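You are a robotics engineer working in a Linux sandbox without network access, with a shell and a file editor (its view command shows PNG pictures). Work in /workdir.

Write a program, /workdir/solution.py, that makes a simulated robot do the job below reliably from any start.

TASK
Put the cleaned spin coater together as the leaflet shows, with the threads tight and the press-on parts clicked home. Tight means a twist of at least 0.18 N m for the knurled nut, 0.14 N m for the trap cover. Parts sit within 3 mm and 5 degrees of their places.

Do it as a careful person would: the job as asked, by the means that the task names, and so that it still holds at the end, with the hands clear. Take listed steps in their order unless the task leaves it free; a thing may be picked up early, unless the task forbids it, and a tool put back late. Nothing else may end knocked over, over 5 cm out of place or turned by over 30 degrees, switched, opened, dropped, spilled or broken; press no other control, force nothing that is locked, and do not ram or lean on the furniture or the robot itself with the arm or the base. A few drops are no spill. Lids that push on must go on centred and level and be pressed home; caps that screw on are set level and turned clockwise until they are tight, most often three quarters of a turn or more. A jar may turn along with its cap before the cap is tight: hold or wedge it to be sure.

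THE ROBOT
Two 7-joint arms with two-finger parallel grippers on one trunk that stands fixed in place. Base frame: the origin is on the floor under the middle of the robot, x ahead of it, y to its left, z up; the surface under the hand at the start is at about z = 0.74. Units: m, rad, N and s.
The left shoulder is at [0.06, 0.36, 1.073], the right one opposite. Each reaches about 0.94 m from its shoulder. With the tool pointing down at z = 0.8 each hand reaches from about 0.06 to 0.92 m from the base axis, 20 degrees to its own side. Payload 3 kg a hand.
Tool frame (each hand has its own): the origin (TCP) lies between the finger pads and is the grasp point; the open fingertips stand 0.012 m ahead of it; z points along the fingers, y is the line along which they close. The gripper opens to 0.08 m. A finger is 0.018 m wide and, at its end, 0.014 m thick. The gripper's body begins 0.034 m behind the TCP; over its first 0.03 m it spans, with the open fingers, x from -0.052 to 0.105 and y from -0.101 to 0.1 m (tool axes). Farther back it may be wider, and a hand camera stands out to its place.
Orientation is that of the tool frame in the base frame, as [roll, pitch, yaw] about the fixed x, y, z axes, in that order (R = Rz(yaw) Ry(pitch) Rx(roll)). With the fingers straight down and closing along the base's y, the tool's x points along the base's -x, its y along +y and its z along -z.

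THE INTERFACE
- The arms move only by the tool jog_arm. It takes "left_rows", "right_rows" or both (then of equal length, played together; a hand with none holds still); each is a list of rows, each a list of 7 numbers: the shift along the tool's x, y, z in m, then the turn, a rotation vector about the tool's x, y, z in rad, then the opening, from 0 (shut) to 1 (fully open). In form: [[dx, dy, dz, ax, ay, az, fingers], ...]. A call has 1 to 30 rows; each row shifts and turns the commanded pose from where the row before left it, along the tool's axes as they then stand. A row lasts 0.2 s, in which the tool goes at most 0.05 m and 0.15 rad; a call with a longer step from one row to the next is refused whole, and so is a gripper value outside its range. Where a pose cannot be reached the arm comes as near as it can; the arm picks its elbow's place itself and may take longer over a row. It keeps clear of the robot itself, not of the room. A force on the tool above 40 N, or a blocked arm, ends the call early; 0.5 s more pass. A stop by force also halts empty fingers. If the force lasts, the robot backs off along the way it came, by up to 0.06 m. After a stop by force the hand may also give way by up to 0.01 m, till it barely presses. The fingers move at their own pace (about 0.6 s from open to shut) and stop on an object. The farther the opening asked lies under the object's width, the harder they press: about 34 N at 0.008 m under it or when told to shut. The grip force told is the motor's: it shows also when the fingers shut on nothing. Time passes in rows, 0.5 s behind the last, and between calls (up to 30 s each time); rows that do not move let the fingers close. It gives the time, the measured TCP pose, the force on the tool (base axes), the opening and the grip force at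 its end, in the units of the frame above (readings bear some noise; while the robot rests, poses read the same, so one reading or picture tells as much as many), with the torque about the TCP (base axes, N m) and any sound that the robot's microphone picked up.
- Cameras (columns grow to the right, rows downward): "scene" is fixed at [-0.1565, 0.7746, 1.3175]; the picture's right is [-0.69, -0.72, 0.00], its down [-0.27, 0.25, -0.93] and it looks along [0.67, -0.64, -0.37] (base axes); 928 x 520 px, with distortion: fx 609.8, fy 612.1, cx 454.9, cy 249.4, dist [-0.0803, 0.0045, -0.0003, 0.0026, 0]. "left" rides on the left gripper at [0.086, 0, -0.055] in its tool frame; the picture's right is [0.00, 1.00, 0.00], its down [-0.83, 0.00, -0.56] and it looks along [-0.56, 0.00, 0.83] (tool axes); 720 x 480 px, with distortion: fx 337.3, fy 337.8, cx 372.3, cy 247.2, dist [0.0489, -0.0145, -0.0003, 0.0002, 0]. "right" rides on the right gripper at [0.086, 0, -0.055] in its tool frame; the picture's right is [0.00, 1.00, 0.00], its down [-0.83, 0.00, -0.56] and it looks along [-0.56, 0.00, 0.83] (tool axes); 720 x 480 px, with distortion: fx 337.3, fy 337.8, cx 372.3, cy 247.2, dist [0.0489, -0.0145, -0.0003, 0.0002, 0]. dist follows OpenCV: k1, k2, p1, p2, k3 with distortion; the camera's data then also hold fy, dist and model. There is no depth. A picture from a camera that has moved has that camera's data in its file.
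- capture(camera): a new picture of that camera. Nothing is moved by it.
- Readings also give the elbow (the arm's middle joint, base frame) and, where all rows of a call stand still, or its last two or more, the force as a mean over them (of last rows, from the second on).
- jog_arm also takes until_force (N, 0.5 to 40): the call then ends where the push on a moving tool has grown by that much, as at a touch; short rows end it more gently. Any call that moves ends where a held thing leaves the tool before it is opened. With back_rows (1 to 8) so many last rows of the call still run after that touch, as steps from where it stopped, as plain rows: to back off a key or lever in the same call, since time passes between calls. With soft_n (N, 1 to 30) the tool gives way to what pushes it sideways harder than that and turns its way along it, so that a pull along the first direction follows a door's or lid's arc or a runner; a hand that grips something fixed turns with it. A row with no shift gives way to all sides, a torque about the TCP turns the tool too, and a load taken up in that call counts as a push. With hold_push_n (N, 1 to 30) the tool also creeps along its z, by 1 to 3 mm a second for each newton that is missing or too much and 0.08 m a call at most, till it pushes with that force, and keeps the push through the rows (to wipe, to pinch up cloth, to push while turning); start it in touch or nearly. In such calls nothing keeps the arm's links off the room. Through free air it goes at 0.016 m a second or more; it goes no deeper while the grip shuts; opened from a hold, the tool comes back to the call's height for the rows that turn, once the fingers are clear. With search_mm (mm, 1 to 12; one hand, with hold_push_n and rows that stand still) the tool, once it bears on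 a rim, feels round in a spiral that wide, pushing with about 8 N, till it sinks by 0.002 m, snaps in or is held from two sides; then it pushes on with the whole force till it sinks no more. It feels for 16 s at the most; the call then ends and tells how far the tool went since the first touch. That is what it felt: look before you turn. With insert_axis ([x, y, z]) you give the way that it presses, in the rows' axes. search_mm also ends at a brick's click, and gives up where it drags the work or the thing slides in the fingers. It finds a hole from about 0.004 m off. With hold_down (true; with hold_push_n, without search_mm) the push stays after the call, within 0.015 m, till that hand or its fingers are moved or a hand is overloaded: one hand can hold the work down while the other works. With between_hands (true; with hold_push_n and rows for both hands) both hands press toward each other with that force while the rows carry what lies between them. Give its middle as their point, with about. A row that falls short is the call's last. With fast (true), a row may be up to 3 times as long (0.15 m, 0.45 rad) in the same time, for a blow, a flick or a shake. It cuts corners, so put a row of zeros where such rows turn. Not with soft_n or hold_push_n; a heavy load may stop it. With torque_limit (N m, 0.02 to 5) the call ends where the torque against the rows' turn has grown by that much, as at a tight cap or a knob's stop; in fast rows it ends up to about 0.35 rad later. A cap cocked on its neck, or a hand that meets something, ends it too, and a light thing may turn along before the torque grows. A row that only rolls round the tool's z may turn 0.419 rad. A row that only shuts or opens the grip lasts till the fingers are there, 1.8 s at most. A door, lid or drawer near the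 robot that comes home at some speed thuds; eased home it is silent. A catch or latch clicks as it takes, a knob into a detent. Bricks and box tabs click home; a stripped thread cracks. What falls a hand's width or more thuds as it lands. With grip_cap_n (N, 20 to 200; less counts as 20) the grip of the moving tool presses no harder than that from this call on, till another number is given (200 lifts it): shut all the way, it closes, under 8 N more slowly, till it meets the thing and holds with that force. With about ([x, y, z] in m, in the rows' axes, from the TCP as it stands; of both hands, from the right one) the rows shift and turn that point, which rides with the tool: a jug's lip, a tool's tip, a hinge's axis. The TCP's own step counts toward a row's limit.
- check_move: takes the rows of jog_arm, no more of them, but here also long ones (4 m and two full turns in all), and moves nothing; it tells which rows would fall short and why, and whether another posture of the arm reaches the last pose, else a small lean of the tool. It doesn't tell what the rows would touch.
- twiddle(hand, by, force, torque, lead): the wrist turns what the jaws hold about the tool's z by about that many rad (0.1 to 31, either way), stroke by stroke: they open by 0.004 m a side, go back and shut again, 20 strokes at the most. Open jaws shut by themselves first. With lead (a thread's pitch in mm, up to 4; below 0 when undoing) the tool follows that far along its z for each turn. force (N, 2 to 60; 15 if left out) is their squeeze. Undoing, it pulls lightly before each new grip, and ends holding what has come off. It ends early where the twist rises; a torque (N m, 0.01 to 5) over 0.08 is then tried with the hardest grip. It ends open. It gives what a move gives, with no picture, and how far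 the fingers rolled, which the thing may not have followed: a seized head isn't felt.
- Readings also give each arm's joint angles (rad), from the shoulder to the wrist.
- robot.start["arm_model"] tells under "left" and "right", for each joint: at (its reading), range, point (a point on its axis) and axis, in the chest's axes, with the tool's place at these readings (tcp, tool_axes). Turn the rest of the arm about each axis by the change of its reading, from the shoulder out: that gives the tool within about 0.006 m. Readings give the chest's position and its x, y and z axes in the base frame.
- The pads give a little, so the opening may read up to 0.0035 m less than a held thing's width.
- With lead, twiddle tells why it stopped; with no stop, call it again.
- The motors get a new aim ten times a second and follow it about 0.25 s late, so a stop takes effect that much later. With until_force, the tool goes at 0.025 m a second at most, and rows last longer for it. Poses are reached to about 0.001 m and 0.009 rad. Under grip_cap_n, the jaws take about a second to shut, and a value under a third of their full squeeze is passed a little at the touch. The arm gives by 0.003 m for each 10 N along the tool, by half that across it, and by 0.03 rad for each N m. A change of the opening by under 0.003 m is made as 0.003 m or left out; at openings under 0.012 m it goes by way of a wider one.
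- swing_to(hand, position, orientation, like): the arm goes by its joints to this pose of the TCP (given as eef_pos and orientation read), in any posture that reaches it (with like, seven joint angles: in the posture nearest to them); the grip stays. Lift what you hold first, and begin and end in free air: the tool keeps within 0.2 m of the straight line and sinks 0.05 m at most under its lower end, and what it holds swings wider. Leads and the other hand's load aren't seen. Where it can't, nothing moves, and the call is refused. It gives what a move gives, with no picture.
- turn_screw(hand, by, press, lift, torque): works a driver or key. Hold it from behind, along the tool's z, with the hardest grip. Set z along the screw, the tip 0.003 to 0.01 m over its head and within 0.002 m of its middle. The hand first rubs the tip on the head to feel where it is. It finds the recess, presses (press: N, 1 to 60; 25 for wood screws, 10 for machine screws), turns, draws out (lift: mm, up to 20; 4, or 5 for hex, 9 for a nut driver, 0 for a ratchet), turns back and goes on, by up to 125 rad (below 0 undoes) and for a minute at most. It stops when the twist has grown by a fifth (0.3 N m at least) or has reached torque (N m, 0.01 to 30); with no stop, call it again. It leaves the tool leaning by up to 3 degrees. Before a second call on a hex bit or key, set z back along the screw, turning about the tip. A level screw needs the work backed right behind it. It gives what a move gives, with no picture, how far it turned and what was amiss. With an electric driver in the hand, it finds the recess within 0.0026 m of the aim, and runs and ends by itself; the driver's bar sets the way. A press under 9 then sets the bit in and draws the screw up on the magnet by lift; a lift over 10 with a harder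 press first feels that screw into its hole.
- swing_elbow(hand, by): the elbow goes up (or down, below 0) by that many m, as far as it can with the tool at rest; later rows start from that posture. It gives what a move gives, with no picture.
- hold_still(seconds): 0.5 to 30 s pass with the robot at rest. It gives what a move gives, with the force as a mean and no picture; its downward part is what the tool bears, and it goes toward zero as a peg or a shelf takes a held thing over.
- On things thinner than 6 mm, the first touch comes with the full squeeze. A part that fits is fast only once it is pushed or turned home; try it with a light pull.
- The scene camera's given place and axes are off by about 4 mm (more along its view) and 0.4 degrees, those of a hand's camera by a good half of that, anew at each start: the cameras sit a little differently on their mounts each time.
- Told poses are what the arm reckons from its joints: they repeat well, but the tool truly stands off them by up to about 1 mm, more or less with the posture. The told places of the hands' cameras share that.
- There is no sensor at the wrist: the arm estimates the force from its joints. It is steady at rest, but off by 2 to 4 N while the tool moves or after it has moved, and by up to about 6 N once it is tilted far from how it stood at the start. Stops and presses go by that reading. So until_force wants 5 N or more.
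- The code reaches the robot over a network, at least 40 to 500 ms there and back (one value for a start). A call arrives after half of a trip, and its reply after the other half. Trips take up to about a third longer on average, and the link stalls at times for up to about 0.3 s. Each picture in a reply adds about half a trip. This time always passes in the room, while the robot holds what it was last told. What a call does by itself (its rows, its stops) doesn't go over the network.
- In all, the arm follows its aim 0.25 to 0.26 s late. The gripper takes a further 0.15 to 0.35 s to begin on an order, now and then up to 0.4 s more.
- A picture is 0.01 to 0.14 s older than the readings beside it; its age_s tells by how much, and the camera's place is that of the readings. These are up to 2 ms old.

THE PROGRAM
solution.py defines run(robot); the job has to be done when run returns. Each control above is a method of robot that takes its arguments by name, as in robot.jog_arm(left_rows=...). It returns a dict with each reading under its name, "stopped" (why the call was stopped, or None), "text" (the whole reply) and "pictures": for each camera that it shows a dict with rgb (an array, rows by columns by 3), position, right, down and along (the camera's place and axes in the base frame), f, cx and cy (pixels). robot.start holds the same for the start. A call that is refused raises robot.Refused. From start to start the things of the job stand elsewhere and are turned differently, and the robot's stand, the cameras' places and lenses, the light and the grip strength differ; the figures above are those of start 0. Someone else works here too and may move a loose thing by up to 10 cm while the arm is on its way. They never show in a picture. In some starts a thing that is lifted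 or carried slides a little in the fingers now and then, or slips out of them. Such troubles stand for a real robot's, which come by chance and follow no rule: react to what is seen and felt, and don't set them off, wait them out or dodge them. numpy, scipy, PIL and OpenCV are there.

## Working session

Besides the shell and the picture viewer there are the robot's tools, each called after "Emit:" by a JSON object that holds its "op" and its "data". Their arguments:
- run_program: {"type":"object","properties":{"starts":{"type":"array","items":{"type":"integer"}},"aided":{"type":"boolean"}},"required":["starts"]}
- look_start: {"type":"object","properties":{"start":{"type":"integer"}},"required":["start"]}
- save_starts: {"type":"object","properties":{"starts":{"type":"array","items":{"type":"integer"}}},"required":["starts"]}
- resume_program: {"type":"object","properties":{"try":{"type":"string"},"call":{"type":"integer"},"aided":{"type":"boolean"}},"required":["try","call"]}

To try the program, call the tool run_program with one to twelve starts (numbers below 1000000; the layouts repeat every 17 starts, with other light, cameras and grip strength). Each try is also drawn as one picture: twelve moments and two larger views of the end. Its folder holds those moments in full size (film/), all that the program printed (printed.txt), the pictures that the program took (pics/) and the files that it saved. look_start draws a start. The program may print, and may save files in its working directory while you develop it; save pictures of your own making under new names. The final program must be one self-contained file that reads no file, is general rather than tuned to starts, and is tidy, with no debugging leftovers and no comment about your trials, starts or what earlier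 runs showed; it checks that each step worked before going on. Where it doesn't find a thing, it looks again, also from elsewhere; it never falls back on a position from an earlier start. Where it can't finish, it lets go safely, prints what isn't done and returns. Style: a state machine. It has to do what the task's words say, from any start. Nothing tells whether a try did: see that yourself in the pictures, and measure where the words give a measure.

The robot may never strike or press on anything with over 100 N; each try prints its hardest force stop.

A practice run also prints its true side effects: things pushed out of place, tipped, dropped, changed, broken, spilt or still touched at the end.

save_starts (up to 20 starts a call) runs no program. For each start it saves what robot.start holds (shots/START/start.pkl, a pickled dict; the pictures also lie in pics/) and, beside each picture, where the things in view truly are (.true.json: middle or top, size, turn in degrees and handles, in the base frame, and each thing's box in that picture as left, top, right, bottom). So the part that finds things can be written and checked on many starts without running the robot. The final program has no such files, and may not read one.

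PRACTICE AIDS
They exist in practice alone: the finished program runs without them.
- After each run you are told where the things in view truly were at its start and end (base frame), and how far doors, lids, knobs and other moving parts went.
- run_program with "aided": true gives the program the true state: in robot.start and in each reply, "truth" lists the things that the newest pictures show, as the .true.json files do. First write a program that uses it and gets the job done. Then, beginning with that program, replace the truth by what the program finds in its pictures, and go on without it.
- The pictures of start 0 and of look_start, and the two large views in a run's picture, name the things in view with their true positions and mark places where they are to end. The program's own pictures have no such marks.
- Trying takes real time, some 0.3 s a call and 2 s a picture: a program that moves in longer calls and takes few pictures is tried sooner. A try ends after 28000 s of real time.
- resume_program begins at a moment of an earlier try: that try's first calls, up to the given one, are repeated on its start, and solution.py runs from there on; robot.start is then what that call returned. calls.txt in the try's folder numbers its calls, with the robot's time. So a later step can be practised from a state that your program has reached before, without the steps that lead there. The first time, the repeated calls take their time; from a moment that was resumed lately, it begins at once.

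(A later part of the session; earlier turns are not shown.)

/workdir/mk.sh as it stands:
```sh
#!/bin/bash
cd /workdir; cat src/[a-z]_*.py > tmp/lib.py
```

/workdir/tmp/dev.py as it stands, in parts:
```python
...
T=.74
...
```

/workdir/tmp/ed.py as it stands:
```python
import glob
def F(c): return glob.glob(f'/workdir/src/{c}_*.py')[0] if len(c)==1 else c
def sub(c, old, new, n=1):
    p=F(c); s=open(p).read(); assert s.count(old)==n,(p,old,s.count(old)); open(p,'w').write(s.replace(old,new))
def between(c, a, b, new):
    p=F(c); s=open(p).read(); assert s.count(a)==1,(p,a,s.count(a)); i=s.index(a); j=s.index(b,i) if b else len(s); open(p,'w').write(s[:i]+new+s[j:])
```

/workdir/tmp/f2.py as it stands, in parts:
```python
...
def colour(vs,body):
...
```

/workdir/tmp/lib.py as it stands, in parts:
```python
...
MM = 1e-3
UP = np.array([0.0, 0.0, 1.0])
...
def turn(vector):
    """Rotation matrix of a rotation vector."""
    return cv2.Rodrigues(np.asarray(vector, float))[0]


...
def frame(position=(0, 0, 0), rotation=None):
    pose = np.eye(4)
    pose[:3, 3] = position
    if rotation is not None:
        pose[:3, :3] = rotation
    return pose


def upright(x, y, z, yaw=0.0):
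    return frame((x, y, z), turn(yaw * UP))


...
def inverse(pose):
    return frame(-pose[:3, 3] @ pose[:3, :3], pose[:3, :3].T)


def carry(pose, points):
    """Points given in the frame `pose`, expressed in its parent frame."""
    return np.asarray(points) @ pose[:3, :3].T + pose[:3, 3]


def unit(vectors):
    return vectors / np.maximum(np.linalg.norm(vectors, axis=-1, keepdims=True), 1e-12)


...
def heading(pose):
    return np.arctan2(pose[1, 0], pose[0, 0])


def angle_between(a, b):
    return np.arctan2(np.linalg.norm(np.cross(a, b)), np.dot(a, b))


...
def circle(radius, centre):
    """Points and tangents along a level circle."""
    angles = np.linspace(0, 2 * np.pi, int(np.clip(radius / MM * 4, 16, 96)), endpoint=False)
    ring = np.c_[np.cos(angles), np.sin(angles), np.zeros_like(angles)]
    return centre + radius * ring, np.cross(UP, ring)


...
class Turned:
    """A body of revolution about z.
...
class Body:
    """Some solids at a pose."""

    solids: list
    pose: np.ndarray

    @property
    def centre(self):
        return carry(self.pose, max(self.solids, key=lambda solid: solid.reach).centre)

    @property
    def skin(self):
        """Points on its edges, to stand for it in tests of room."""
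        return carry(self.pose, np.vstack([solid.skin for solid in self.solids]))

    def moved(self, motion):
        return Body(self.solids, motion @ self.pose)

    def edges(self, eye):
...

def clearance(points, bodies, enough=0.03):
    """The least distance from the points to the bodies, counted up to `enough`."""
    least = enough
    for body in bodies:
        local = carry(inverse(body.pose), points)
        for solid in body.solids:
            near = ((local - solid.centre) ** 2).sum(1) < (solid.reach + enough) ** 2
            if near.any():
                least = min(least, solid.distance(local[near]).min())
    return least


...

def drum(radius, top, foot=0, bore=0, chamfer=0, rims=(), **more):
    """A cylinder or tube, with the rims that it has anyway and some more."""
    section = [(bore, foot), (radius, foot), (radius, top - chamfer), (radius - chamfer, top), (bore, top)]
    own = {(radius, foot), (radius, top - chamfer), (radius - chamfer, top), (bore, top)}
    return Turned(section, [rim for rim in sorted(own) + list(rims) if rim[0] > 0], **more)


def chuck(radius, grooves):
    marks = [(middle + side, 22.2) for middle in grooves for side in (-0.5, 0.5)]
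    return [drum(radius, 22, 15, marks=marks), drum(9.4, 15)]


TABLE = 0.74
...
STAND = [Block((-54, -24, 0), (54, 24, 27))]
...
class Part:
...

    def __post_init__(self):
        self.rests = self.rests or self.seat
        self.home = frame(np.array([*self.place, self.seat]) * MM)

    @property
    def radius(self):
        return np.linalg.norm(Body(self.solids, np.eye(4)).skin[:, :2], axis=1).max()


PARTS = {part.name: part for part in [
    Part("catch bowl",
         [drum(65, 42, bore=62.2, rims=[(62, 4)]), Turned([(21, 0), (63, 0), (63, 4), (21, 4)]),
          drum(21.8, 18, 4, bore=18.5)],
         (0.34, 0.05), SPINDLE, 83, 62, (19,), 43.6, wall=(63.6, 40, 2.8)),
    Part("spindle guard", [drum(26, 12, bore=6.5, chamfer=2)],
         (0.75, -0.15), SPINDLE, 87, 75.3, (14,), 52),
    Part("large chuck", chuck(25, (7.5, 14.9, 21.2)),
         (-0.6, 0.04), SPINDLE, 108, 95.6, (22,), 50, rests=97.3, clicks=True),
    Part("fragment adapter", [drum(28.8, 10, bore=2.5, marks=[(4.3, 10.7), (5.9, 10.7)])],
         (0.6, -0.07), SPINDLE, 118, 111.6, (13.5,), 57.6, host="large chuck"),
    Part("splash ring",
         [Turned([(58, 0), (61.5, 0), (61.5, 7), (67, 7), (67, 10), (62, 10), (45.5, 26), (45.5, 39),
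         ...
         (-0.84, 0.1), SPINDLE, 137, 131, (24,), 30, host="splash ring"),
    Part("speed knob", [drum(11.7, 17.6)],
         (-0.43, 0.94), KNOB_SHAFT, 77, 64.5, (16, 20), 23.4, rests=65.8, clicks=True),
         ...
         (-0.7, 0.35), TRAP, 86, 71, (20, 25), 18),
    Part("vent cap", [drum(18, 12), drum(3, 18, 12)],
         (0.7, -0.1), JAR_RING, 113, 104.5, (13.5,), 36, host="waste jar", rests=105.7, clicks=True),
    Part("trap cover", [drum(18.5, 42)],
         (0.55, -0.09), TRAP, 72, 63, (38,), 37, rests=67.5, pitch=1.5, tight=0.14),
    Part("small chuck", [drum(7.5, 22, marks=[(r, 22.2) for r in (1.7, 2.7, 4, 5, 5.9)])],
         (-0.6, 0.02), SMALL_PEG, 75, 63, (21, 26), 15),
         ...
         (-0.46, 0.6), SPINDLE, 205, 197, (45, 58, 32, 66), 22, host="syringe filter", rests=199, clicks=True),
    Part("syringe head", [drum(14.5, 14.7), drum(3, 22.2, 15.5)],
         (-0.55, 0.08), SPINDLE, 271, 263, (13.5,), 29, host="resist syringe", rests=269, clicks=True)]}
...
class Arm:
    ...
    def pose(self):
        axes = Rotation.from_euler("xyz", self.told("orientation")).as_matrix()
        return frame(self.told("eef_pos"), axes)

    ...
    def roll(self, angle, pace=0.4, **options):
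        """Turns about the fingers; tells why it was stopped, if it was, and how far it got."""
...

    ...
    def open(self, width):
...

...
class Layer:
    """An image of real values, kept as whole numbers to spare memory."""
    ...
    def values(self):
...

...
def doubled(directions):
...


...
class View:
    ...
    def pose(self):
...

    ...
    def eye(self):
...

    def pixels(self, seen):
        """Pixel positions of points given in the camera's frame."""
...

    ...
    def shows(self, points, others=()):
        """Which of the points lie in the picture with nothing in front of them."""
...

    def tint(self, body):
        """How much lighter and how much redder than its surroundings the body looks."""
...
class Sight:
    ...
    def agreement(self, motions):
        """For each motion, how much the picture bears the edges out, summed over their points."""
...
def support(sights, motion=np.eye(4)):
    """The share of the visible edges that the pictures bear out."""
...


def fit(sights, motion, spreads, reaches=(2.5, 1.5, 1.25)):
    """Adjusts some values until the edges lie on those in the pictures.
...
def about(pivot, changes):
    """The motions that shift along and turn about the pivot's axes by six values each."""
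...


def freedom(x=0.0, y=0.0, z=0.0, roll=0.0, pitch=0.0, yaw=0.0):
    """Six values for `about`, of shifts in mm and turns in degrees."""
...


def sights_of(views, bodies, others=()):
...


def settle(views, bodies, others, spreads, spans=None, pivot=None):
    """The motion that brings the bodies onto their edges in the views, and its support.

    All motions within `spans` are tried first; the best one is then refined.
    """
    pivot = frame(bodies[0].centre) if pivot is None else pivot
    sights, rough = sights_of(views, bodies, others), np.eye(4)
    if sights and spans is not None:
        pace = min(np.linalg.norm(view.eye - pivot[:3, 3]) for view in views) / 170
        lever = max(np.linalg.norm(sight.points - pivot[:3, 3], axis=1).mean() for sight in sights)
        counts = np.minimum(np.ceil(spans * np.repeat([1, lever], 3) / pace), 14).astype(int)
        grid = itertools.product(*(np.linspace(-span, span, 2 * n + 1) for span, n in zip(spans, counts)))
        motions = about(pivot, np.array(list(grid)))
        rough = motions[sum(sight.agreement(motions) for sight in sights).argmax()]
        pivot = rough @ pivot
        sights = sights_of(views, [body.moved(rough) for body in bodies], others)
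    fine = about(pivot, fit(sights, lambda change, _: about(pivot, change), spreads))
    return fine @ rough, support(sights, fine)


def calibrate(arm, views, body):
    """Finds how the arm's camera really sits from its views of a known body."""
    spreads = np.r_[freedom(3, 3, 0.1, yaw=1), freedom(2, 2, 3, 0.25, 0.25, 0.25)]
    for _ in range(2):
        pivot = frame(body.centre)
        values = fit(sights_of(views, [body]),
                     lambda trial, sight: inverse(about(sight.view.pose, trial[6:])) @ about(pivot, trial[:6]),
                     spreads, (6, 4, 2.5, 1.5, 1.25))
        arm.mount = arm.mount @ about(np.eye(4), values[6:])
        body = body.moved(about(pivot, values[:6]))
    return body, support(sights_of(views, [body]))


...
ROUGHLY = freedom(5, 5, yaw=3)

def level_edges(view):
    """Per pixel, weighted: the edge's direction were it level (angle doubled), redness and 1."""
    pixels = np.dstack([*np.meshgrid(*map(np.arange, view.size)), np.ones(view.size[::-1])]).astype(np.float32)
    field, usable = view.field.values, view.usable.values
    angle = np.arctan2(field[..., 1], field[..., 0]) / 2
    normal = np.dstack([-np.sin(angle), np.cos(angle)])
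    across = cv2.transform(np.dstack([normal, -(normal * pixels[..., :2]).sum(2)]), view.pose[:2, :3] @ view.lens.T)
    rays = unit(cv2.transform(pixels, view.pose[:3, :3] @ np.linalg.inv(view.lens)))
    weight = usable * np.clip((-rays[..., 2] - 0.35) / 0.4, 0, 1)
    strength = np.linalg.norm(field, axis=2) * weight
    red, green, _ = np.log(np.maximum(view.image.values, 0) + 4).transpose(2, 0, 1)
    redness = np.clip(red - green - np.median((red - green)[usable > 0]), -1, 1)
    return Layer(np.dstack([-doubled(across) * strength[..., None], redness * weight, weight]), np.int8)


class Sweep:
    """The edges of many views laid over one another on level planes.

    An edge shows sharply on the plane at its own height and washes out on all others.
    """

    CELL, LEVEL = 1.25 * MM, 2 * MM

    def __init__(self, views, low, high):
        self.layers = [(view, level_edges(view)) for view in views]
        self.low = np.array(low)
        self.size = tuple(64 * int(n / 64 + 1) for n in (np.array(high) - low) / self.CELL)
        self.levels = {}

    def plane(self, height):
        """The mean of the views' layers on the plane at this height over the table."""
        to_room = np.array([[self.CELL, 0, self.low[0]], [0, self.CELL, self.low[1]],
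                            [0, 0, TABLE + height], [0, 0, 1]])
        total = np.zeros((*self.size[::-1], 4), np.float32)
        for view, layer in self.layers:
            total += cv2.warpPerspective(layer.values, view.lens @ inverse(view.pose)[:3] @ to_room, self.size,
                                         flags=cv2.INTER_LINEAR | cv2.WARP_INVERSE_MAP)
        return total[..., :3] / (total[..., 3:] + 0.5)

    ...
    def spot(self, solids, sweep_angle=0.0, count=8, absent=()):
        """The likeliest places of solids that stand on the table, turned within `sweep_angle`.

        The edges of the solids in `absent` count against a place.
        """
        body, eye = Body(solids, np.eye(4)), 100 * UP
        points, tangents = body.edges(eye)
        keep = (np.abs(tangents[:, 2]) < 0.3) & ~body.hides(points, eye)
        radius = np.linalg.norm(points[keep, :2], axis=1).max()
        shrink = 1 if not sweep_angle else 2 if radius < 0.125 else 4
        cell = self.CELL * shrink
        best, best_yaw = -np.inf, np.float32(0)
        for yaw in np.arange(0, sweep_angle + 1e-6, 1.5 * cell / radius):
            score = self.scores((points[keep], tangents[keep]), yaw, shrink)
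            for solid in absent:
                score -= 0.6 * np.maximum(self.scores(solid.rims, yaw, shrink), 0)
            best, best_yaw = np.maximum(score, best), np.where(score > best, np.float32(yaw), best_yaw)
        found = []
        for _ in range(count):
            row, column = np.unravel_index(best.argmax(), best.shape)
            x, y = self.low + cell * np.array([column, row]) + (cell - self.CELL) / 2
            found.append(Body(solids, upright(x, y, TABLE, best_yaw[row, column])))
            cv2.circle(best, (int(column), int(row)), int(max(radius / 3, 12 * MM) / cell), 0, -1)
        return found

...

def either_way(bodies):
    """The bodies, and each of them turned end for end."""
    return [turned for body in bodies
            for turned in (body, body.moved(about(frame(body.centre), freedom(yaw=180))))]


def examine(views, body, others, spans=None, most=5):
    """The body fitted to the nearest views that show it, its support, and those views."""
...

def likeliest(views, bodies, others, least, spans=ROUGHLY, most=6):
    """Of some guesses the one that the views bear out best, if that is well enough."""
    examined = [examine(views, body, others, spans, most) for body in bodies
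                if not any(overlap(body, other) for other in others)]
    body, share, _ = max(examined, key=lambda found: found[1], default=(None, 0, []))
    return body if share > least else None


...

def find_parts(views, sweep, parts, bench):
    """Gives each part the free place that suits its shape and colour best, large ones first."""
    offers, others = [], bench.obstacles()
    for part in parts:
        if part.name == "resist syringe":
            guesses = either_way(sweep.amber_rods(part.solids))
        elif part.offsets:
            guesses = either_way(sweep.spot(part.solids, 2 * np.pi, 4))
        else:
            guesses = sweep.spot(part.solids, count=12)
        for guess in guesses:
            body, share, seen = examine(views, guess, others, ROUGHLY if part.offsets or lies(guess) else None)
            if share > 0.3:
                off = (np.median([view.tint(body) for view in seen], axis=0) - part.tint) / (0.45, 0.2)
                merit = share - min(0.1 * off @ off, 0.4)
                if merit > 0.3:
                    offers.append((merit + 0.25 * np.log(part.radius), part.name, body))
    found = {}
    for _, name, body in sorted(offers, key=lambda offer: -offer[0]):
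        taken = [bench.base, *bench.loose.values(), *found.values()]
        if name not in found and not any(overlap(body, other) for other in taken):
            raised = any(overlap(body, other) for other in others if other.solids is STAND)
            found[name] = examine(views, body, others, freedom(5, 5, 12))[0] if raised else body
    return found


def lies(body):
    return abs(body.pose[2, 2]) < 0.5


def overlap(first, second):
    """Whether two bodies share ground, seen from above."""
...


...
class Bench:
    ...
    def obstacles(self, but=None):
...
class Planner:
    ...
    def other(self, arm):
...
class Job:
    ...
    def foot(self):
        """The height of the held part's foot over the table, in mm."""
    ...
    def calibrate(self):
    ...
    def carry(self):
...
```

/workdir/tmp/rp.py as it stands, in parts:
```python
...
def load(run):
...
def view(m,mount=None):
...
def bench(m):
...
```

View /workdir/tmp/a.png

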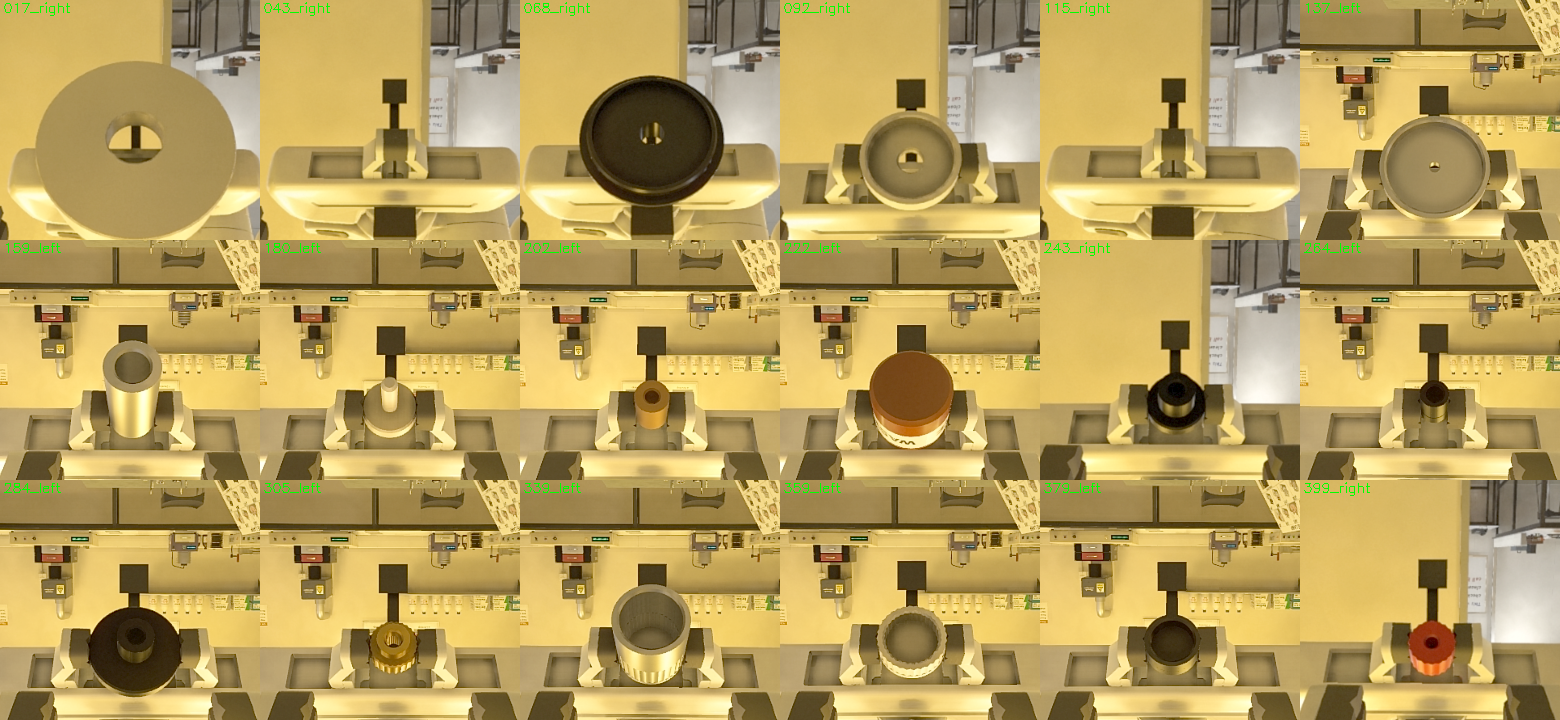

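```bash
cd /workdir/tmp; python - <<'EOF'
from ed import *
between('c','def drum(','def chuck(','''def drum(radius, top, foot=0, bore=0, chamfer=0, hollow=None, rims=(), **more):
    """A cylinder or tube, with the rims that it has anyway and some more.

    `hollow` is the radius and the depth of a recess in its foot.
    """
    inner, depth = hollow or (bore, 0)
    own = [(inner, foot), (radius, foot), (radius, top - chamfer), (radius - chamfer, top), (bore, top)]
    section = own + [(bore, foot + depth), (inner, foot + depth)] * bool(hollow)
    return Turned(section, [rim for rim in sorted(set(own)) + list(rims) if rim[0] > 0], **more)


''')
sub('c','drum(9.4, 15)]','drum(9.4, 15, hollow=(4.4, 12))]')
sub('c','drum(26, 12, bore=6.5, chamfer=2)','drum(26, 12, bore=6.5, chamfer=2, hollow=(23, 8))')
sub('c','drum(28.8, 10, bore=2.5, marks','drum(28.8, 10, bore=2.5, hollow=(25.6, 6), marks')
sub('c','[drum(11.7, 17.6)]','[drum(11.7, 17.6, hollow=(3.4, 12))]')
sub('c','[drum(18, 12), drum','[drum(18, 12, hollow=(14.5, 8)), drum')
sub('c','[drum(18.5, 42)]','[drum(18.5, 42, hollow=(15, 39))]')
sub('c','[drum(7.5, 22, marks=[(r, 22.2) for r in (1.7, 2.7, 4, 5, 5.9)])]','[drum(7.5, 22, hollow=(4.4, 12), marks=[(r, 22.2) for r in (1.7, 2.7, 4, 5, 5.9)])]')
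sub('c','[drum(14.5, 14.7), drum','[drum(14.5, 14.7, hollow=(11.4, 8)), drum')
between('c','    def __post_init__(self):','PARTS = ','''    def __post_init__(self):
        self.rests = self.rests or self.seat
        self.home = frame(np.array([*self.place, self.seat]) * MM)
        skin = Body(self.solids, np.eye(4)).skin
        radii = np.linalg.norm(skin[:, :2], axis=1)
        self.radius, self.height = radii.max(), skin[:, 2].max()
        if self.offsets:
            tippings = [(0, 0, 0), (np.pi / 2, 0, 0)]
        else:
            tippings = [(0, slope, 0) for slope in hull_slopes(np.c_[radii, skin[:, 2]])]
        self.stances = [standing(Body(self.solids, frame(rotation=turn(tipping)))).pose for tipping in tippings]


def hull_slopes(outline):
    """The slopes, from 0 at the foot to pi at the top, of the sides on which a turned body can rest."""
    hull = cv2.convexHull(np.vstack([outline, outline * (-1, 1)]).astype(np.float32))[:, 0]
    sides = np.roll(hull, -1, 0) - hull
    return sorted({round(abs(np.arctan2(rise, run)), 3) for run, rise in sides if np.hypot(run, rise) > 6.5 * MM})


''')
between('b','    @property\n    def centre','    @property\n    def skin','''    @property
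    def centre(self):
        return carry(self.pose, max(self.solids, key=lambda solid: solid.reach).centre)

''')
sub('b','def clearance(','''def standing(body):
    """The body, turned as it is, on the level z = 0 and with its middle over the origin."""
    low, high = body.skin.min(0), body.skin.max(0)
    return body.moved(frame(-np.r_[(low + high)[:2] / 2, low[2]]))


def clearance(''')
EOF
cd ..; ./mk.sh; cat > tmp/s1.py <<'EOF'
from rp import *
import sys
for p in PARTS.values(): print(p.name,[int(round(np.degrees(angle_between(s[:3,2],UP)))) for s in p.stances],end='; ')
def mess(run,k=None):
    M=load(run); k=k or len(M); mt={m['hand']:m['mount'] for m in M[:k]}
    vs=[view(m,mt[m['hand']]) for m in M[k-18:k]]; b=bench(M[k-1]); last,b.loose=b.loose,{}
    for name,body in last.items():
        body,share,_=examine(vs,body,b.obstacles())
        if share>.45: b.loose[name]=body
    return vs,b,{k:v for k,v in last.items() if k not in b.loose}
def stray_edges(view,known):
    free=view.usable.steps.copy()
    for body in known:
        for solid in body.solids:
            seen=carry(inverse(view.pose)@body.pose,solid.skin); seen=seen[seen[:,2]>.01]
            if len(seen): cv2.fillConvexPoly(free,cv2.convexHull(np.rint(view.pixels(seen)).astype(np.int32)),0)
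    lay=level_edges(view).values*(cv2.erode(free,np.ones((7,7)))>0)[...,None]
    lay[...,2]=np.linalg.norm(lay[...,:2],axis=2)
    return Layer(lay,np.int8)
if __name__=='__main__':
  ims=[]
  for run in sys.argv[1:]:
    vs,b,lost=mess(run); print('\n',run,list(lost))
    sw=Sweep([], (.2,-.7),(1.,.7)); sw.layers=[(v,stray_edges(v,b.obstacles())) for v in vs]
    P=sw.plane(.01); B=cv2.GaussianBlur(P,(0,0),9); c=B[...,2]-np.linalg.norm(B[...,:2],axis=2)
    ims.append(np.vstack([cv2.resize((x.T[::-1,::-1]*g).clip(0,255).astype('u1'),None,None,.6,.6,cv2.INTER_AREA) for x,g in ((P[...,2],500),(c,1500))]))
  cv2.imwrite('tmp/a.png',np.hstack(ims))
EOF
python tmp/s1.py 020_start4 021_start36
```

```text
catch bowl [0, 90, 180]; spindle guard [0, 90, 180]; large chuck [0, 44, 90, 180]; fragment adapter [0, 90, 180]; splash ring [0, 52, 127, 180]; lid [0, 48, 152, 180]; speed knob [0, 90, 180]; waste jar [0, 90, 111, 180]; bronze element [0, 90, 180]; vent cap [0, 90, 158]; trap cover [0, 90, 180]; small chuck [0, 90, 180]; medium chuck [0, 66, 90, 180]; post sleeve [0, 90, 180]; dispense arm [0, 90]; knurled nut [0, 60, 90, 180]; syringe filter [0, 67, 90, 129, 180]; resist syringe [55, 90, 180]; syringe head [0, 90, 147]; 
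 020_start4 ['large chuck', 'vent cap', 'waste jar', 'trap cover', 'medium chuck', 'syringe head', 'knurled nut', 'speed knob', 'small chuck', 'bronze element', 'syringe filter', 'resist syringe']

 021_start36 ['large chuck', 'medium chuck', 'post sleeve', 'resist syringe']
```

View /workdir/tmp/a.png

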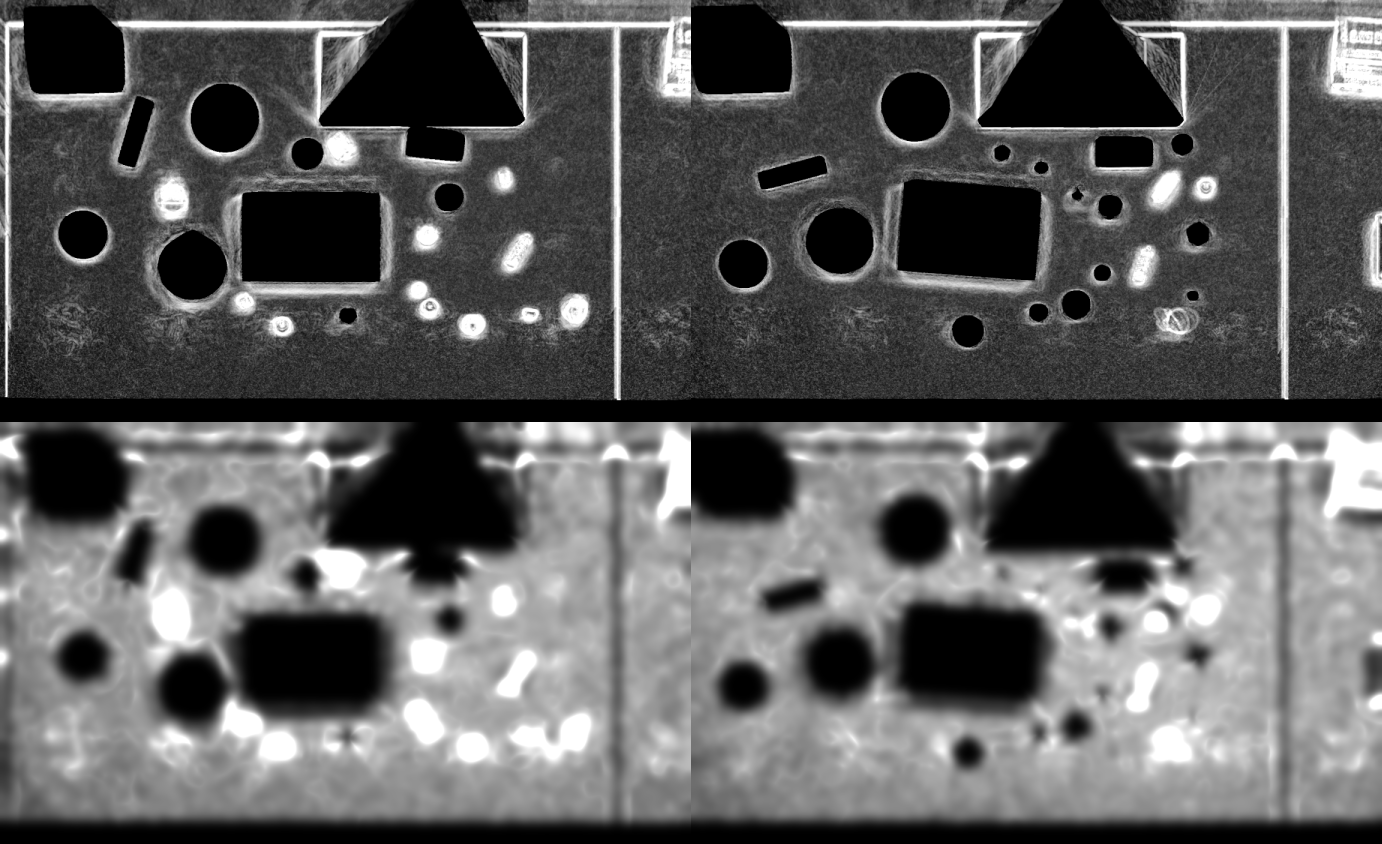

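```bash
cd /workdir/tmp; python - <<'EOF'
from ed import *
between('e','def settle(','def calibrate(','''def trials(sights, pivot, spans):
    """Motions about the pivot that cover the spans finely enough for these sights."""
    pace = min(np.linalg.norm(sight.view.eye - pivot[:3, 3]) for sight in sights) / 170
    lever = max(np.linalg.norm(sight.points - pivot[:3, 3], axis=1).mean() for sight in sights)
    counts = np.minimum(np.ceil(spans * np.repeat([1, lever], 3) / pace), 14).astype(int)
    grid = itertools.product(*(np.linspace(-span, span, 2 * n + 1) for span, n in zip(spans, counts)))
    return about(pivot, np.array(list(grid)))


def evidence(sights, motions):
    """For each motion, what speaks for the edges: those borne out count for it, the others against."""
    return sum(sight.agreement(motions) - 0.3 * len(sight.points) for sight in sights)


def settle(views, bodies, others, spreads, spans=None, pivot=None):
    """The motion that brings the bodies onto their edges in the views, and its support.

    All motions within `spans` are tried first; the best one is then refined.
    """
    pivot = frame(bodies[0].centre) if pivot is None else pivot
    sights, rough = sights_of(views, bodies, others), np.eye(4)
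    if sights and spans is not None:
        motions = trials(sights, pivot, spans)
        rough = motions[evidence(sights, motions).argmax()]
        pivot = rough @ pivot
        sights = sights_of(views, [body.moved(rough) for body in bodies], others)
    fine = about(pivot, fit(sights, lambda change, _: about(pivot, change), spreads))
    return fine @ rough, support(sights, fine)


''')
between('f','def level_edges(','class Sweep:','''def level_edges(view, known=()):
    """Per pixel, weighted: the edge's direction were it level (angle doubled), its strength, and 1.

    Known bodies are left out.
    """
    usable = view.usable.steps.copy()
    for body in known:
        for solid in body.solids:
            seen = carry(inverse(view.pose) @ body.pose, solid.skin)
            if (ahead := seen[:, 2] > 0.01).any():
                outline = cv2.convexHull(np.rint(view.pixels(seen[ahead])).astype(np.int32))
                cv2.polylines(cv2.fillConvexPoly(usable, outline, 0), [outline], True, 0, 7)
    pixels = np.dstack([*np.meshgrid(*map(np.arange, view.size)), np.ones(view.size[::-1])]).astype(np.float32)
    field = view.field.values
    angle, strength = np.arctan2(field[..., 1], field[..., 0]) / 2, np.linalg.norm(field, axis=2)
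    normal = np.dstack([-np.sin(angle), np.cos(angle)])
    across = cv2.transform(np.dstack([normal, -(normal * pixels[..., :2]).sum(2)]), view.pose[:2, :3] @ view.lens.T)
    rays = unit(cv2.transform(pixels, view.pose[:3, :3] @ np.linalg.inv(view.lens)))
    weight = (usable > 0) * np.clip((-rays[..., 2] - 0.35) / 0.4, 0, 1)
    layer = np.dstack([-doubled(across) * strength[..., None], strength ** 2, np.ones_like(strength)])
    return Layer(layer * weight[..., None], np.int8)


''')
sub('f','''    def __init__(self, views, low, high):
        self.layers = [(view, level_edges(view)) for view in views]
        self.low = np.array(low)
        self.size = tuple(64 * int(n / 64 + 1) for n in (np.array(high) - low) / self.CELL)
''','''    CORNER, SIZE = np.array([0.1, -0.9]), (896, 1536)

    def __init__(self, views, known=()):
        self.layers = [(view, level_edges(view, known)) for view in views]
''')
sub('f','''    CELL, LEVEL = 1.25 * MM, 2 * MM

    CORNER''','''    CELL, LEVEL = 1.25 * MM, 2 * MM
    CORNER''')
sub('f','self.low[0]], [0, self.CELL, self.low[1]]','self.CORNER[0]], [0, self.CELL, self.CORNER[1]]')
sub('f','(*self.size[::-1], 4)','(*self.SIZE[::-1], 4)')
sub('f','@ to_room, self.size,','@ to_room, self.SIZE,')
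between('f','        found = []\n        for _ in range(count):','def either_way','''        return [Body(solids, upright(*place, TABLE, best_yaw[index]))
                for place, index in self.peaks(best, max(radius / 3, 12 * MM), count)]

    def strays(self, size, count):
        """The places where edges crowd most, as they would on a thing of that size on the table."""
        crowding = cv2.GaussianBlur(self.plane(10 * MM)[..., 2], (0, 0), max(size / 4, 6 * MM) / self.CELL)
        return [np.array([*place, TABLE]) for place, _ in self.peaks(crowding, max(size / 2, 18 * MM), count)]

    def peaks(self, scores, apart, count):
        """The places and the indices of the highest scores that lie so far apart."""
        cell = self.CELL * self.SIZE[1] / len(scores)
        for _ in range(count):
            row, column = np.unravel_index(scores.argmax(), scores.shape)
            yield self.CORNER + cell * np.array([column, row]) + (cell - self.CELL) / 2, (row, column)
            cv2.circle(scores, (int(column), int(row)), int(apart / cell), 0, -1)


''')
sub('f','''        cell = self.CELL * shrink
        best, best_yaw = -np.inf, np.float32(0)
        for yaw in np.arange(0, sweep_angle + 1e-6, 1.5 * cell / radius):''','''        best, best_yaw = -np.inf, np.float32(0)
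        for yaw in np.arange(0, sweep_angle + 1e-6, 1.5 * self.CELL * shrink / radius):''')
between('f','def either_way','def likeliest','''def showing(views, points, others, most):
    """The nearest views that show enough of the points."""
    return sorted((view for view in views if view.shows(points, others).mean() > 0.2),
                  key=lambda view: np.linalg.norm(view.eye - points.mean(0)))[:most]


def examine(views, body, others, spans=None, most=5):
    """The body fitted to the nearest views that show it, its support, and those views."""
    views = showing(views, body.skin, others, most)
    spreads = freedom(3, 3) if spans is None else freedom(3, 3, 3, yaw=2) * (spans > 0)
    motion, share = settle(views, [body], others, spreads, spans, upright(*body.centre, heading(body.pose)))
    return body.moved(motion), share, views


''')
between('f','def find_parts(','def lies(','''def likeness(part, body, share, views):
    """The body's support in the views, less something if it has not the part's colour."""
    if not views:
        return 0.0
    off = (np.median([view.tint(body) for view in views], axis=0) - part.tint) / (0.45, 0.2)
    return share - min(0.1 * off @ off, 0.4)


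def find_upright(views, sweep, parts, bench):
    """Gives each part the free place that suits its shape and colour best, large ones first."""
    offers, others = [], bench.obstacles()
    for part in parts:
        guesses = sweep.spot(part.solids, 2 * np.pi, 4) if part.offsets else sweep.spot(part.solids, count=12)
        if part.offsets:
            guesses += [body.moved(about(frame(body.centre), freedom(yaw=180))) for body in guesses]
        for guess in filter(in_reach, guesses):
            body, share, seen = examine(views, guess, others, ROUGHLY if part.offsets else None)
            if share > 0.3 and (merit := likeness(part, body, share, seen)) > 0.3:
                offers.append((merit + 0.25 * np.log(part.radius), part.name, body))
    found = {}
    for _, name, body in sorted(offers, key=lambda offer: -offer[0]):
        if name not in found and not any(overlap(body, other) for other in [bench.base, *found.values()]):
            raised = any(overlap(body, other) for other in others if other.solids is STAND)
            found[name] = examine(views, body, others, freedom(5, 5, 12))[0] if raised else body
    return found


def find_resting(views, part, spot, others, span):
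    """The part as it most likely rests within `span` mm of a spot, on any of its sides; and its likeness."""
    views, fitted = showing(views, circle(12 * MM, spot + 10 * MM * UP)[0], others, 4), []
    for stance in part.stances:
        turning = bool(part.offsets) or lies(stance)
        spans, guesses = freedom(span, span, yaw=10 * turning), []
        for yaw in np.radians(np.arange(0, 360, 20 if turning else 360)):
            body = Body(part.solids, upright(*spot, yaw) @ stance)
            if sights := sights_of(views, [body], others):
                motions = trials(sights, frame(spot), spans)
                scores = evidence(sights, motions)
                guesses.append((scores.max(), body.moved(motions[scores.argmax()])))
        for _, guess in sorted(guesses, key=lambda guess: -guess[0])[:3]:
            motion, share = settle(views, [guess], others, freedom(3, 3, 0.5, yaw=4 * turning))
            body = guess.moved(motion)
            fitted.append((evidence(sights_of(views, [body], others), np.eye(4)[None]), body, share))
    _, body, share = max(fitted, key=lambda found: found[0], default=(0, None, 0))
    return body, likeness(part, body, share, views) if fitted else 0.0


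def in_reach(body):
    x, y, _ = body.centre
    return x > 0.2 and np.hypot(x - 0.06, abs(y) - 0.36) < 0.95


''')
sub('f','''def lies(body):
    return abs(body.pose[2, 2]) < 0.5
''','''def lies(pose):
    """Whether a part at this pose is neither upright nor upside down."""
    return abs(pose[2, 2]) < 0.97
''')
sub('c','''        self.radius, self.height = radii.max(), skin[:, 2].max()
''','''        self.radius, self.height = radii.max(), skin[:, 2].max()
        self.size = np.ptp(skin, axis=0).max()
''')
EOF
cd ..; ./mk.sh; cat > tmp/s1.py <<'EOF'
from rp import *
import sys
def mess(run,k=None):
    M=load(run); k=k or len(M); mt={m['hand']:m['mount'] for m in M[:k]}
    vs=[view(m,mt[m['hand']]) for m in M[k-18:k]]; b=bench(M[k-1]); last,b.loose=b.loose,{}
    for name,body in last.items():
        body,share,_=examine(vs,body,b.obstacles())
        if share>.45: b.loose[name]=body
        elif share>.25: print('   (',name,round(share,2),')')
    return vs,b,{k:v for k,v in last.items() if k not in b.loose}
if __name__=='__main__':
  for run in sys.argv[1:]:
    vs,b,lost=mess(run); print(run); sw=Sweep(vs,b.obstacles())
    for name,old in lost.items():
        part=PARTS[name]; t=time.time(); spots=[s for s in sw.strays(part.size,60) if s[0]>.2 and np.hypot(s[0]-.06,abs(s[1])-.36)<.95]
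        spots=sorted(spots[:16],key=lambda s:np.linalg.norm(s-old.centre))[:4]
        r=sorted(((*find_resting(vs,part,s,b.obstacles(),6+part.size/MM/8),s) for s in spots),key=lambda x:-x[1])
        print(name,'%.0fs'%(time.time()-t),old.centre[:2],'|',' | '.join('%s t%d %.2f d%d'%(x.centre[:2],np.degrees(angle_between(x.pose[:3,2],UP)),m,np.linalg.norm((x.centre-s)[:2])*1e3) for x,m,s in r[:3] if x),flush=True)
EOF
python tmp/s1.py 020_start4 > tmp/p1a.txt 2>&1 & python tmp/s1.py 021_start36 020_start9 > tmp/p1b.txt 2>&1; wait; cat tmp/p1a.txt tmp/p1b.txt
```

```text
   ( resist syringe 0.4 )
020_start4
large chuck 13s [ 0.44 -0.4 ] | [ 0.43 -0.46] t43 0.34 d5 | [ 0.47 -0.13] t179 0.14 d1 | [ 0.59 -0.15] t179 0.03 d7
vent cap 9s [ 0.38 -0.2 ] | [ 0.4  -0.25] t158 0.74 d11 | [ 0.4  -0.25] t158 0.74 d11 | [ 0.59 -0.15] t158 0.48 d6
waste jar 21s [0.68 0.38] | [0.67 0.38] t90 0.23 d13 | [0.76 0.04] t110 -0.07 d14 | [ 0.58 -0.15] t0 -0.14 d4
trap cover 6s [0.75 0.01] | [0.77 0.03] t90 0.53 d4 | [ 0.59 -0.15] t0 0.12 d4 | [0.68 0.38] t90 0.10 d4
medium chuck 8s [0.38 0.14] | [ 0.4  -0.24] t0 0.39 d11 | [ 0.58 -0.15] t0 0.33 d5 | [ 0.47 -0.13] t179 0.25 d2
syringe head 7s [ 0.51 -0.21] | [ 0.4  -0.24] t146 0.25 d13 | [ 0.59 -0.15] t146 0.24 d7 | [ 0.47 -0.13] t0 0.23 d1
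knurled nut 7s [ 0.46 -0.12] | [ 0.59 -0.15] t0 0.56 d10 | [ 0.41 -0.25] t60 0.48 d10 | [ 0.4  -0.24] t60 0.46 d12
speed knob 3s [0.38 0.26] | [ 0.48 -0.13] t179 0.23 d0 | [0.66 0.37] t90 0.12 d11 | [0.68 0.38] t90 0.08 d11
small chuck 2s [ 0.38 -0.3 ] | [ 0.4  -0.24] t90 -0.01 d10 | [ 0.4  -0.25] t90 -0.02 d11 | [ 0.41 -0.25] t90 -0.06 d9
bronze element 3s [ 0.68 -0.32] | [ 0.47 -0.14] t179 0.06 d3 | [ 0.44 -0.46] t90 -0.03 d13 | [ 0.59 -0.15] t90 -0.07 d9
syringe filter 14s [ 0.58 -0.14] | [ 0.59 -0.15] t179 0.70 d3 | [ 0.4  -0.24] t128 0.43 d9 | [0.78 0.04] t128 0.34 d14
resist syringe 17s [ 0.56 -0.34] | [ 0.43 -0.46] t55 -0.06 d5 | [ 0.46 -0.13] t55 -0.09 d9 | [ 0.4  -0.24] t55 -0.11 d6
   ( resist syringe 0.42 )
021_start36
large chuck 15s [ 0.37 -0.25] | [ 0.89 -0.65] t43 0.36 d8 | [ 0.68 -0.25] t90 -0.02 d6 | [ 0.69 -0.24] t90 -0.06 d18
medium chuck 9s [ 0.68 -0.41] | [ 0.92 -0.64] t66 0.26 d15 | [ 0.68 -0.25] t66 0.14 d2 | [ 0.7  -0.26] t90 0.10 d4
post sleeve 7s [ 0.66 -0.23] | [ 0.91 -0.62] t90 0.22 d17 | [ 0.69 -0.25] t90 0.16 d1 | [ 0.94 -0.61] t90 0.12 d8
resist syringe 15s [ 0.53 -0.2 ] | [ 0.53 -0.2 ] t90 0.42 d7 | [ 0.69 -0.25] t90 0.08 d7 | [ 0.92 -0.63] t90 0.03 d7
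   ( resist syringe 0.4 )
020_start9
large chuck 13s [ 0.46 -0.22] | [ 0.46 -0.29] t43 0.37 d2 | [ 0.4  -0.04] t179 0.10 d2 | [ 0.62 -0.12] t179 0.06 d3
post sleeve 7s [ 0.48 -0.1 ] | [ 0.46 -0.06] t90 0.21 d4 | [ 0.42 -0.03] t90 0.19 d15 | [ 0.62 -0.13] t90 0.08 d14
medium chuck 8s [0.38 0.04] | [ 0.4  -0.04] t179 0.39 d2 | [ 0.47 -0.06] t90 0.22 d2 | [ 0.48 -0.07] t66 0.16 d8
waste jar 18s [ 0.38 -0.14] | [ 0.37 -0.13] t90 0.42 d5 | [ 0.46 -0.28] t0 -0.04 d2 | [ 0.46 -0.05] t110 -0.15 d10
trap cover 6s [ 0.56 -0.32] | [ 0.61 -0.12] t0 0.26 d11 | [ 0.48 -0.05] t90 0.09 d16 | [ 0.46 -0.04] t90 0.04 d5
vent cap 8s [ 0.58 -0.12] | [ 0.62 -0.12] t158 0.78 d10 | [ 0.62 -0.12] t158 0.78 d15 | [ 0.62 -0.12] t158 0.45 d11
syringe filter 13s [ 0.56 -0.22] | [ 0.62 -0.12] t128 0.53 d18 | [ 0.47 -0.07] t90 0.30 d11 | [ 0.46 -0.05] t90 0.26 d6
syringe head 7s [ 0.66 -0.08] | [ 0.62 -0.12] t146 0.30 d12 | [ 0.62 -0.12] t146 0.29 d11 | [ 0.61 -0.12] t146 0.27 d10
knurled nut 7s [ 0.42 -0.04] | [ 0.4  -0.04] t179 0.60 d0 | [ 0.48 -0.07] t90 0.45 d11 | [ 0.46 -0.05] t90 0.42 d3
small chuck 2s [ 0.46 -0.4 ] | [ 0.62 -0.12] t90 0.01 d9 | [ 0.61 -0.12] t90 -0.02 d8 | [ 0.61 -0.12] t90 -0.03 d10
resist syringe 15s [ 0.67 -0.21] | [ 0.67 -0.21] t90 0.36 d7 | [ 0.61 -0.12] t55 -0.06 d8 | [ 0.46 -0.29] t55 -0.08 d6
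```

```bash
cd /workdir/tmp; python - <<'EOF'
from ed import *
between('f','    def strays(','    def peaks(','''    def strays(self, size, last, count):
        """The places in reach where edges crowd as on a thing of that size, near its last place first."""
        crowding = cv2.GaussianBlur(self.plane(10 * MM)[..., 2], (0, 0), max(size / 4, 6 * MM) / self.CELL)
        places = self.CORNER + self.CELL * np.dstack(np.meshgrid(*map(np.arange, self.SIZE))).astype(np.float32)
        crowding = np.maximum(crowding - np.median(crowding[in_reach(places)]), 0) * in_reach(places)
        if last is not None:
            crowding /= np.maximum(np.linalg.norm(places - last[:2], axis=2) / 0.12, 1) ** 1.5
        return [np.array([*place, TABLE]) for place, _ in self.peaks(crowding, max(size / 2, 18 * MM), count)]

''')
between('f','def in_reach(','def lies(','''def in_reach(places):
    x, y = places[..., 0], places[..., 1]
    return (x > 0.2) & (np.hypot(x - 0.06, np.abs(y) - 0.36) < 0.88)


''')
sub('f','''        for guess in filter(in_reach, guesses):
''','''        for guess in (body for body in guesses if in_reach(body.centre)):
''')
EOF
cd ..; ./mk.sh; python - <<'EOF'
import re
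s=open('tmp/s1.py').read(); i=s.index("        part=PARTS[name]; t=")
s=s[:i]+'''        part=PARTS[name]; t=time.time(); spots=sw.strays(part.size,old.centre,5)
        r=sorted(((*find_resting(vs,part,s,b.obstacles(),6+part.size/MM/8),s,i) for i,s in enumerate(spots)),key=lambda x:-x[1])
        def more(x):
            seen=showing(vs,x.skin,b.obstacles(),4); return '%.2f %s'%(support(sights_of(seen,[x],b.obstacles())),np.median([v.tint(x) for v in seen],axis=0)-part.tint)
        print(short(name),old.centre[:2],'|',' | '.join('#%d %s t%d %.2f (%s)'%(i,x.centre[:2],np.degrees(angle_between(x.pose[:3,2],UP)),m,more(x)) for x,m,s,i in r[:2] if x).replace('  ',' '),flush=True)
'''
s=s.replace('import sys',"import sys\nshort=lambda k:k.split()[-1][:4]+k[0]*('chuck' in k)")
open('tmp/s1.py','w').write(s)
EOF
python tmp/s1.py 020_start4 > tmp/p1a.txt 2>&1 & python tmp/s1.py 021_start36 020_start9 > tmp/p1b.txt 2>&1; wait; cat tmp/p1a.txt tmp/p1b.txt; python - <<'EOF'
import pickle,numpy as np
L=pickle.load(open('/workdir/tmp/layouts.pkl','rb'))
print(sorted([(round(float(np.hypot(p[0,3]-.06,abs(p[1,3])-.36)),2),n,k) for n in L for k,p in L[n][2].items()])[-6:])
EOF
```

```text
   ( resist syringe 0.4 )
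020_start4
chucl [ 0.44 -0.4 ] | #0 [ 0.43 -0.46] t43 0.34 (0.75 [-1.03 0.12]) | #1 [ 0.42 -0.46] t43 0.13 (0.56 [-1.04 0.12])
cap [ 0.38 -0.2 ] | #2 [ 0.4 -0.25] t158 0.74 (0.83 [-0.34 0.11]) | #1 [ 0.4 -0.25] t158 0.74 (0.83 [-0.34 0.11])
jar [0.68 0.38] | #2 [0.67 0.38] t90 0.50 (0.57 [ 0.49 -0.3 ]) | #0 [0.67 0.38] t90 0.23 (0.57 [ 0.48 -0.3 ])
cove [0.75 0.01] | #1 [0.77 0.03] t90 0.53 (0.56 [-0.21 0.07]) | #0 [0.77 0.03] t90 0.53 (0.56 [-0.21 0.07])
chucm [0.38 0.14] | #0 [0.4 0.15] t179 0.23 (0.63 [-1.43 0.13]) | #3 [0.4 0.15] t179 0.22 (0.63 [-1.44 0.13])
head [ 0.51 -0.21] | #3 [ 0.4 -0.24] t146 0.24 (0.64 [ 0.94 -0.06]) | #1 [ 0.59 -0.15] t146 0.24 (0.64 [ 1.05 -0.12])
nut [ 0.46 -0.12] | #1 [ 0.59 -0.15] t0 0.57 (0.59 [ 0.09 -0.07]) | #3 [ 0.41 -0.25] t60 0.47 (0.48 [-0.01 -0.02])
knob [0.38 0.26] | #1 [0.45 0.23] t90 0.56 (0.59 [-0.12 0.1 ]) | #3 [0.45 0.23] t90 0.55 (0.60 [-0.13 0.1 ])
chucs [ 0.38 -0.3 ] | #3 [ 0.4 -0.24] t90 -0.01 (0.39 [ 1.07 -0.04]) | #1 [ 0.4 -0.25] t90 -0.02 (0.38 [ 1.06 -0.04])
elem [ 0.68 -0.32] | #3 [ 0.71 -0.31] t90 0.37 (0.47 [0.45 0. ]) | #0 [ 0.71 -0.31] t90 0.37 (0.47 [0.45 0. ])
filt [ 0.58 -0.14] | #3 [ 0.59 -0.15] t179 0.70 (0.72 [ 0.01 -0.06]) | #1 [ 0.59 -0.15] t179 0.70 (0.72 [ 0.01 -0.06])
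syri [ 0.56 -0.34] | #0 [ 0.56 -0.34] t90 0.42 (0.42 [-0.01 -0.02]) | #3 [ 0.56 -0.35] t90 0.24 (0.25 [ 0.02 -0.04])
   ( resist syringe 0.42 )
021_start36
chucl [ 0.37 -0.25] | #1 [ 0.4 -0.27] t90 0.18 (0.58 [-1.39 0.03]) | #3 [ 0.4 -0.27] t90 0.11 (0.51 [-1.36 0.02])
chucm [ 0.68 -0.41] | #2 [ 0.69 -0.33] t179 0.19 (0.59 [-1.44 0.12]) | #1 [ 0.68 -0.25] t66 0.14 (0.36 [0.67 0.01])
slee [ 0.66 -0.23] | #0 [ 0.69 -0.25] t90 0.16 (0.48 [0.81 0.03]) | #1 [ 0.68 -0.24] t90 0.08 (0.25 [0.59 0.05])
syri [ 0.53 -0.2 ] | #1 [ 0.53 -0.2 ] t90 0.42 (0.42 [-0.04 0.01]) | #2 [ 0.55 -0.21] t90 0.10 (0.19 [ 0.1 -0.19])
   ( resist syringe 0.4 )
020_start9
chucl [ 0.46 -0.22] | #0 [ 0.46 -0.29] t43 0.37 (0.71 [-0.81 0.06]) | #3 [ 0.46 -0.28] t0 0.20 (0.38 [-0.61 0.02])
slee [ 0.48 -0.1 ] | #4 [ 0.45 -0.05] t90 0.23 (0.29 [0.31 0.04]) | #0 [ 0.46 -0.06] t90 0.21 (0.49 [0.74 0.03])
chucm [0.38 0.04] | #0 [ 0.4 -0.04] t179 0.39 (0.51 [0.33 0.17]) | #2 [ 0.47 -0.07] t90 0.26 (0.37 [ 0.59 -0.01])
jar [ 0.38 -0.14] | #2 [ 0.37 -0.13] t90 0.42 (0.55 [ 0.37 -0.16]) | #3 [ 0.46 -0.05] t90 -0.15 (0.25 [ 0.39 -0.49])
cove [ 0.56 -0.32] | #2 [ 0.55 -0.22] t90 0.06 (0.22 [-0.52 0.1 ]) | #4 [ 0.46 -0.29] t0 0.01 (0.35 [-1.65 0.14])
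cap [ 0.58 -0.12] | #2 [ 0.62 -0.12] t158 0.78 (0.85 [-0.25 0.13]) | #4 [ 0.62 -0.12] t158 0.78 (0.85 [-0.25 0.13])
filt [ 0.56 -0.22] | #3 [ 0.56 -0.22] t128 0.68 (0.68 [-0.06 0.01]) | #1 [ 0.62 -0.12] t128 0.53 (0.53 [-0.05 0.01])
head [ 0.66 -0.08] | #0 [ 0.62 -0.12] t146 0.30 (0.68 [ 0.98 -0.04]) | #3 [ 0.62 -0.12] t146 0.29 (0.66 [ 0.99 -0.05])
nut [ 0.42 -0.04] | #0 [ 0.4 -0.04] t179 0.60 (0.67 [-0.22 0.14]) | #1 [ 0.48 -0.07] t90 0.45 (0.40 [ 0.16 -0.03])
chucs [ 0.46 -0.4 ] | #0 [ 0.46 -0.29] t90 0.15 (0.32 [-0.58 0.06]) | #2 [ 0.46 -0.29] t90 0.07 (0.30 [-0.62 0.06])
syri [ 0.67 -0.21] | #1 [ 0.67 -0.21] t90 0.36 (0.37 [ 0.05 -0.07]) | #0 [ 0.61 -0.12] t55 -0.06 (0.30 [-1.42 -0.58])
[(0.84, 10, 'splash ring'), (0.85, 3, 'fragment adapter'), (0.85, 8, 'splash ring'), (0.85, 15, 'syringe filter'), (0.85, 16, 'splash ring'), (0.86, 6, 'splash ring')]
```

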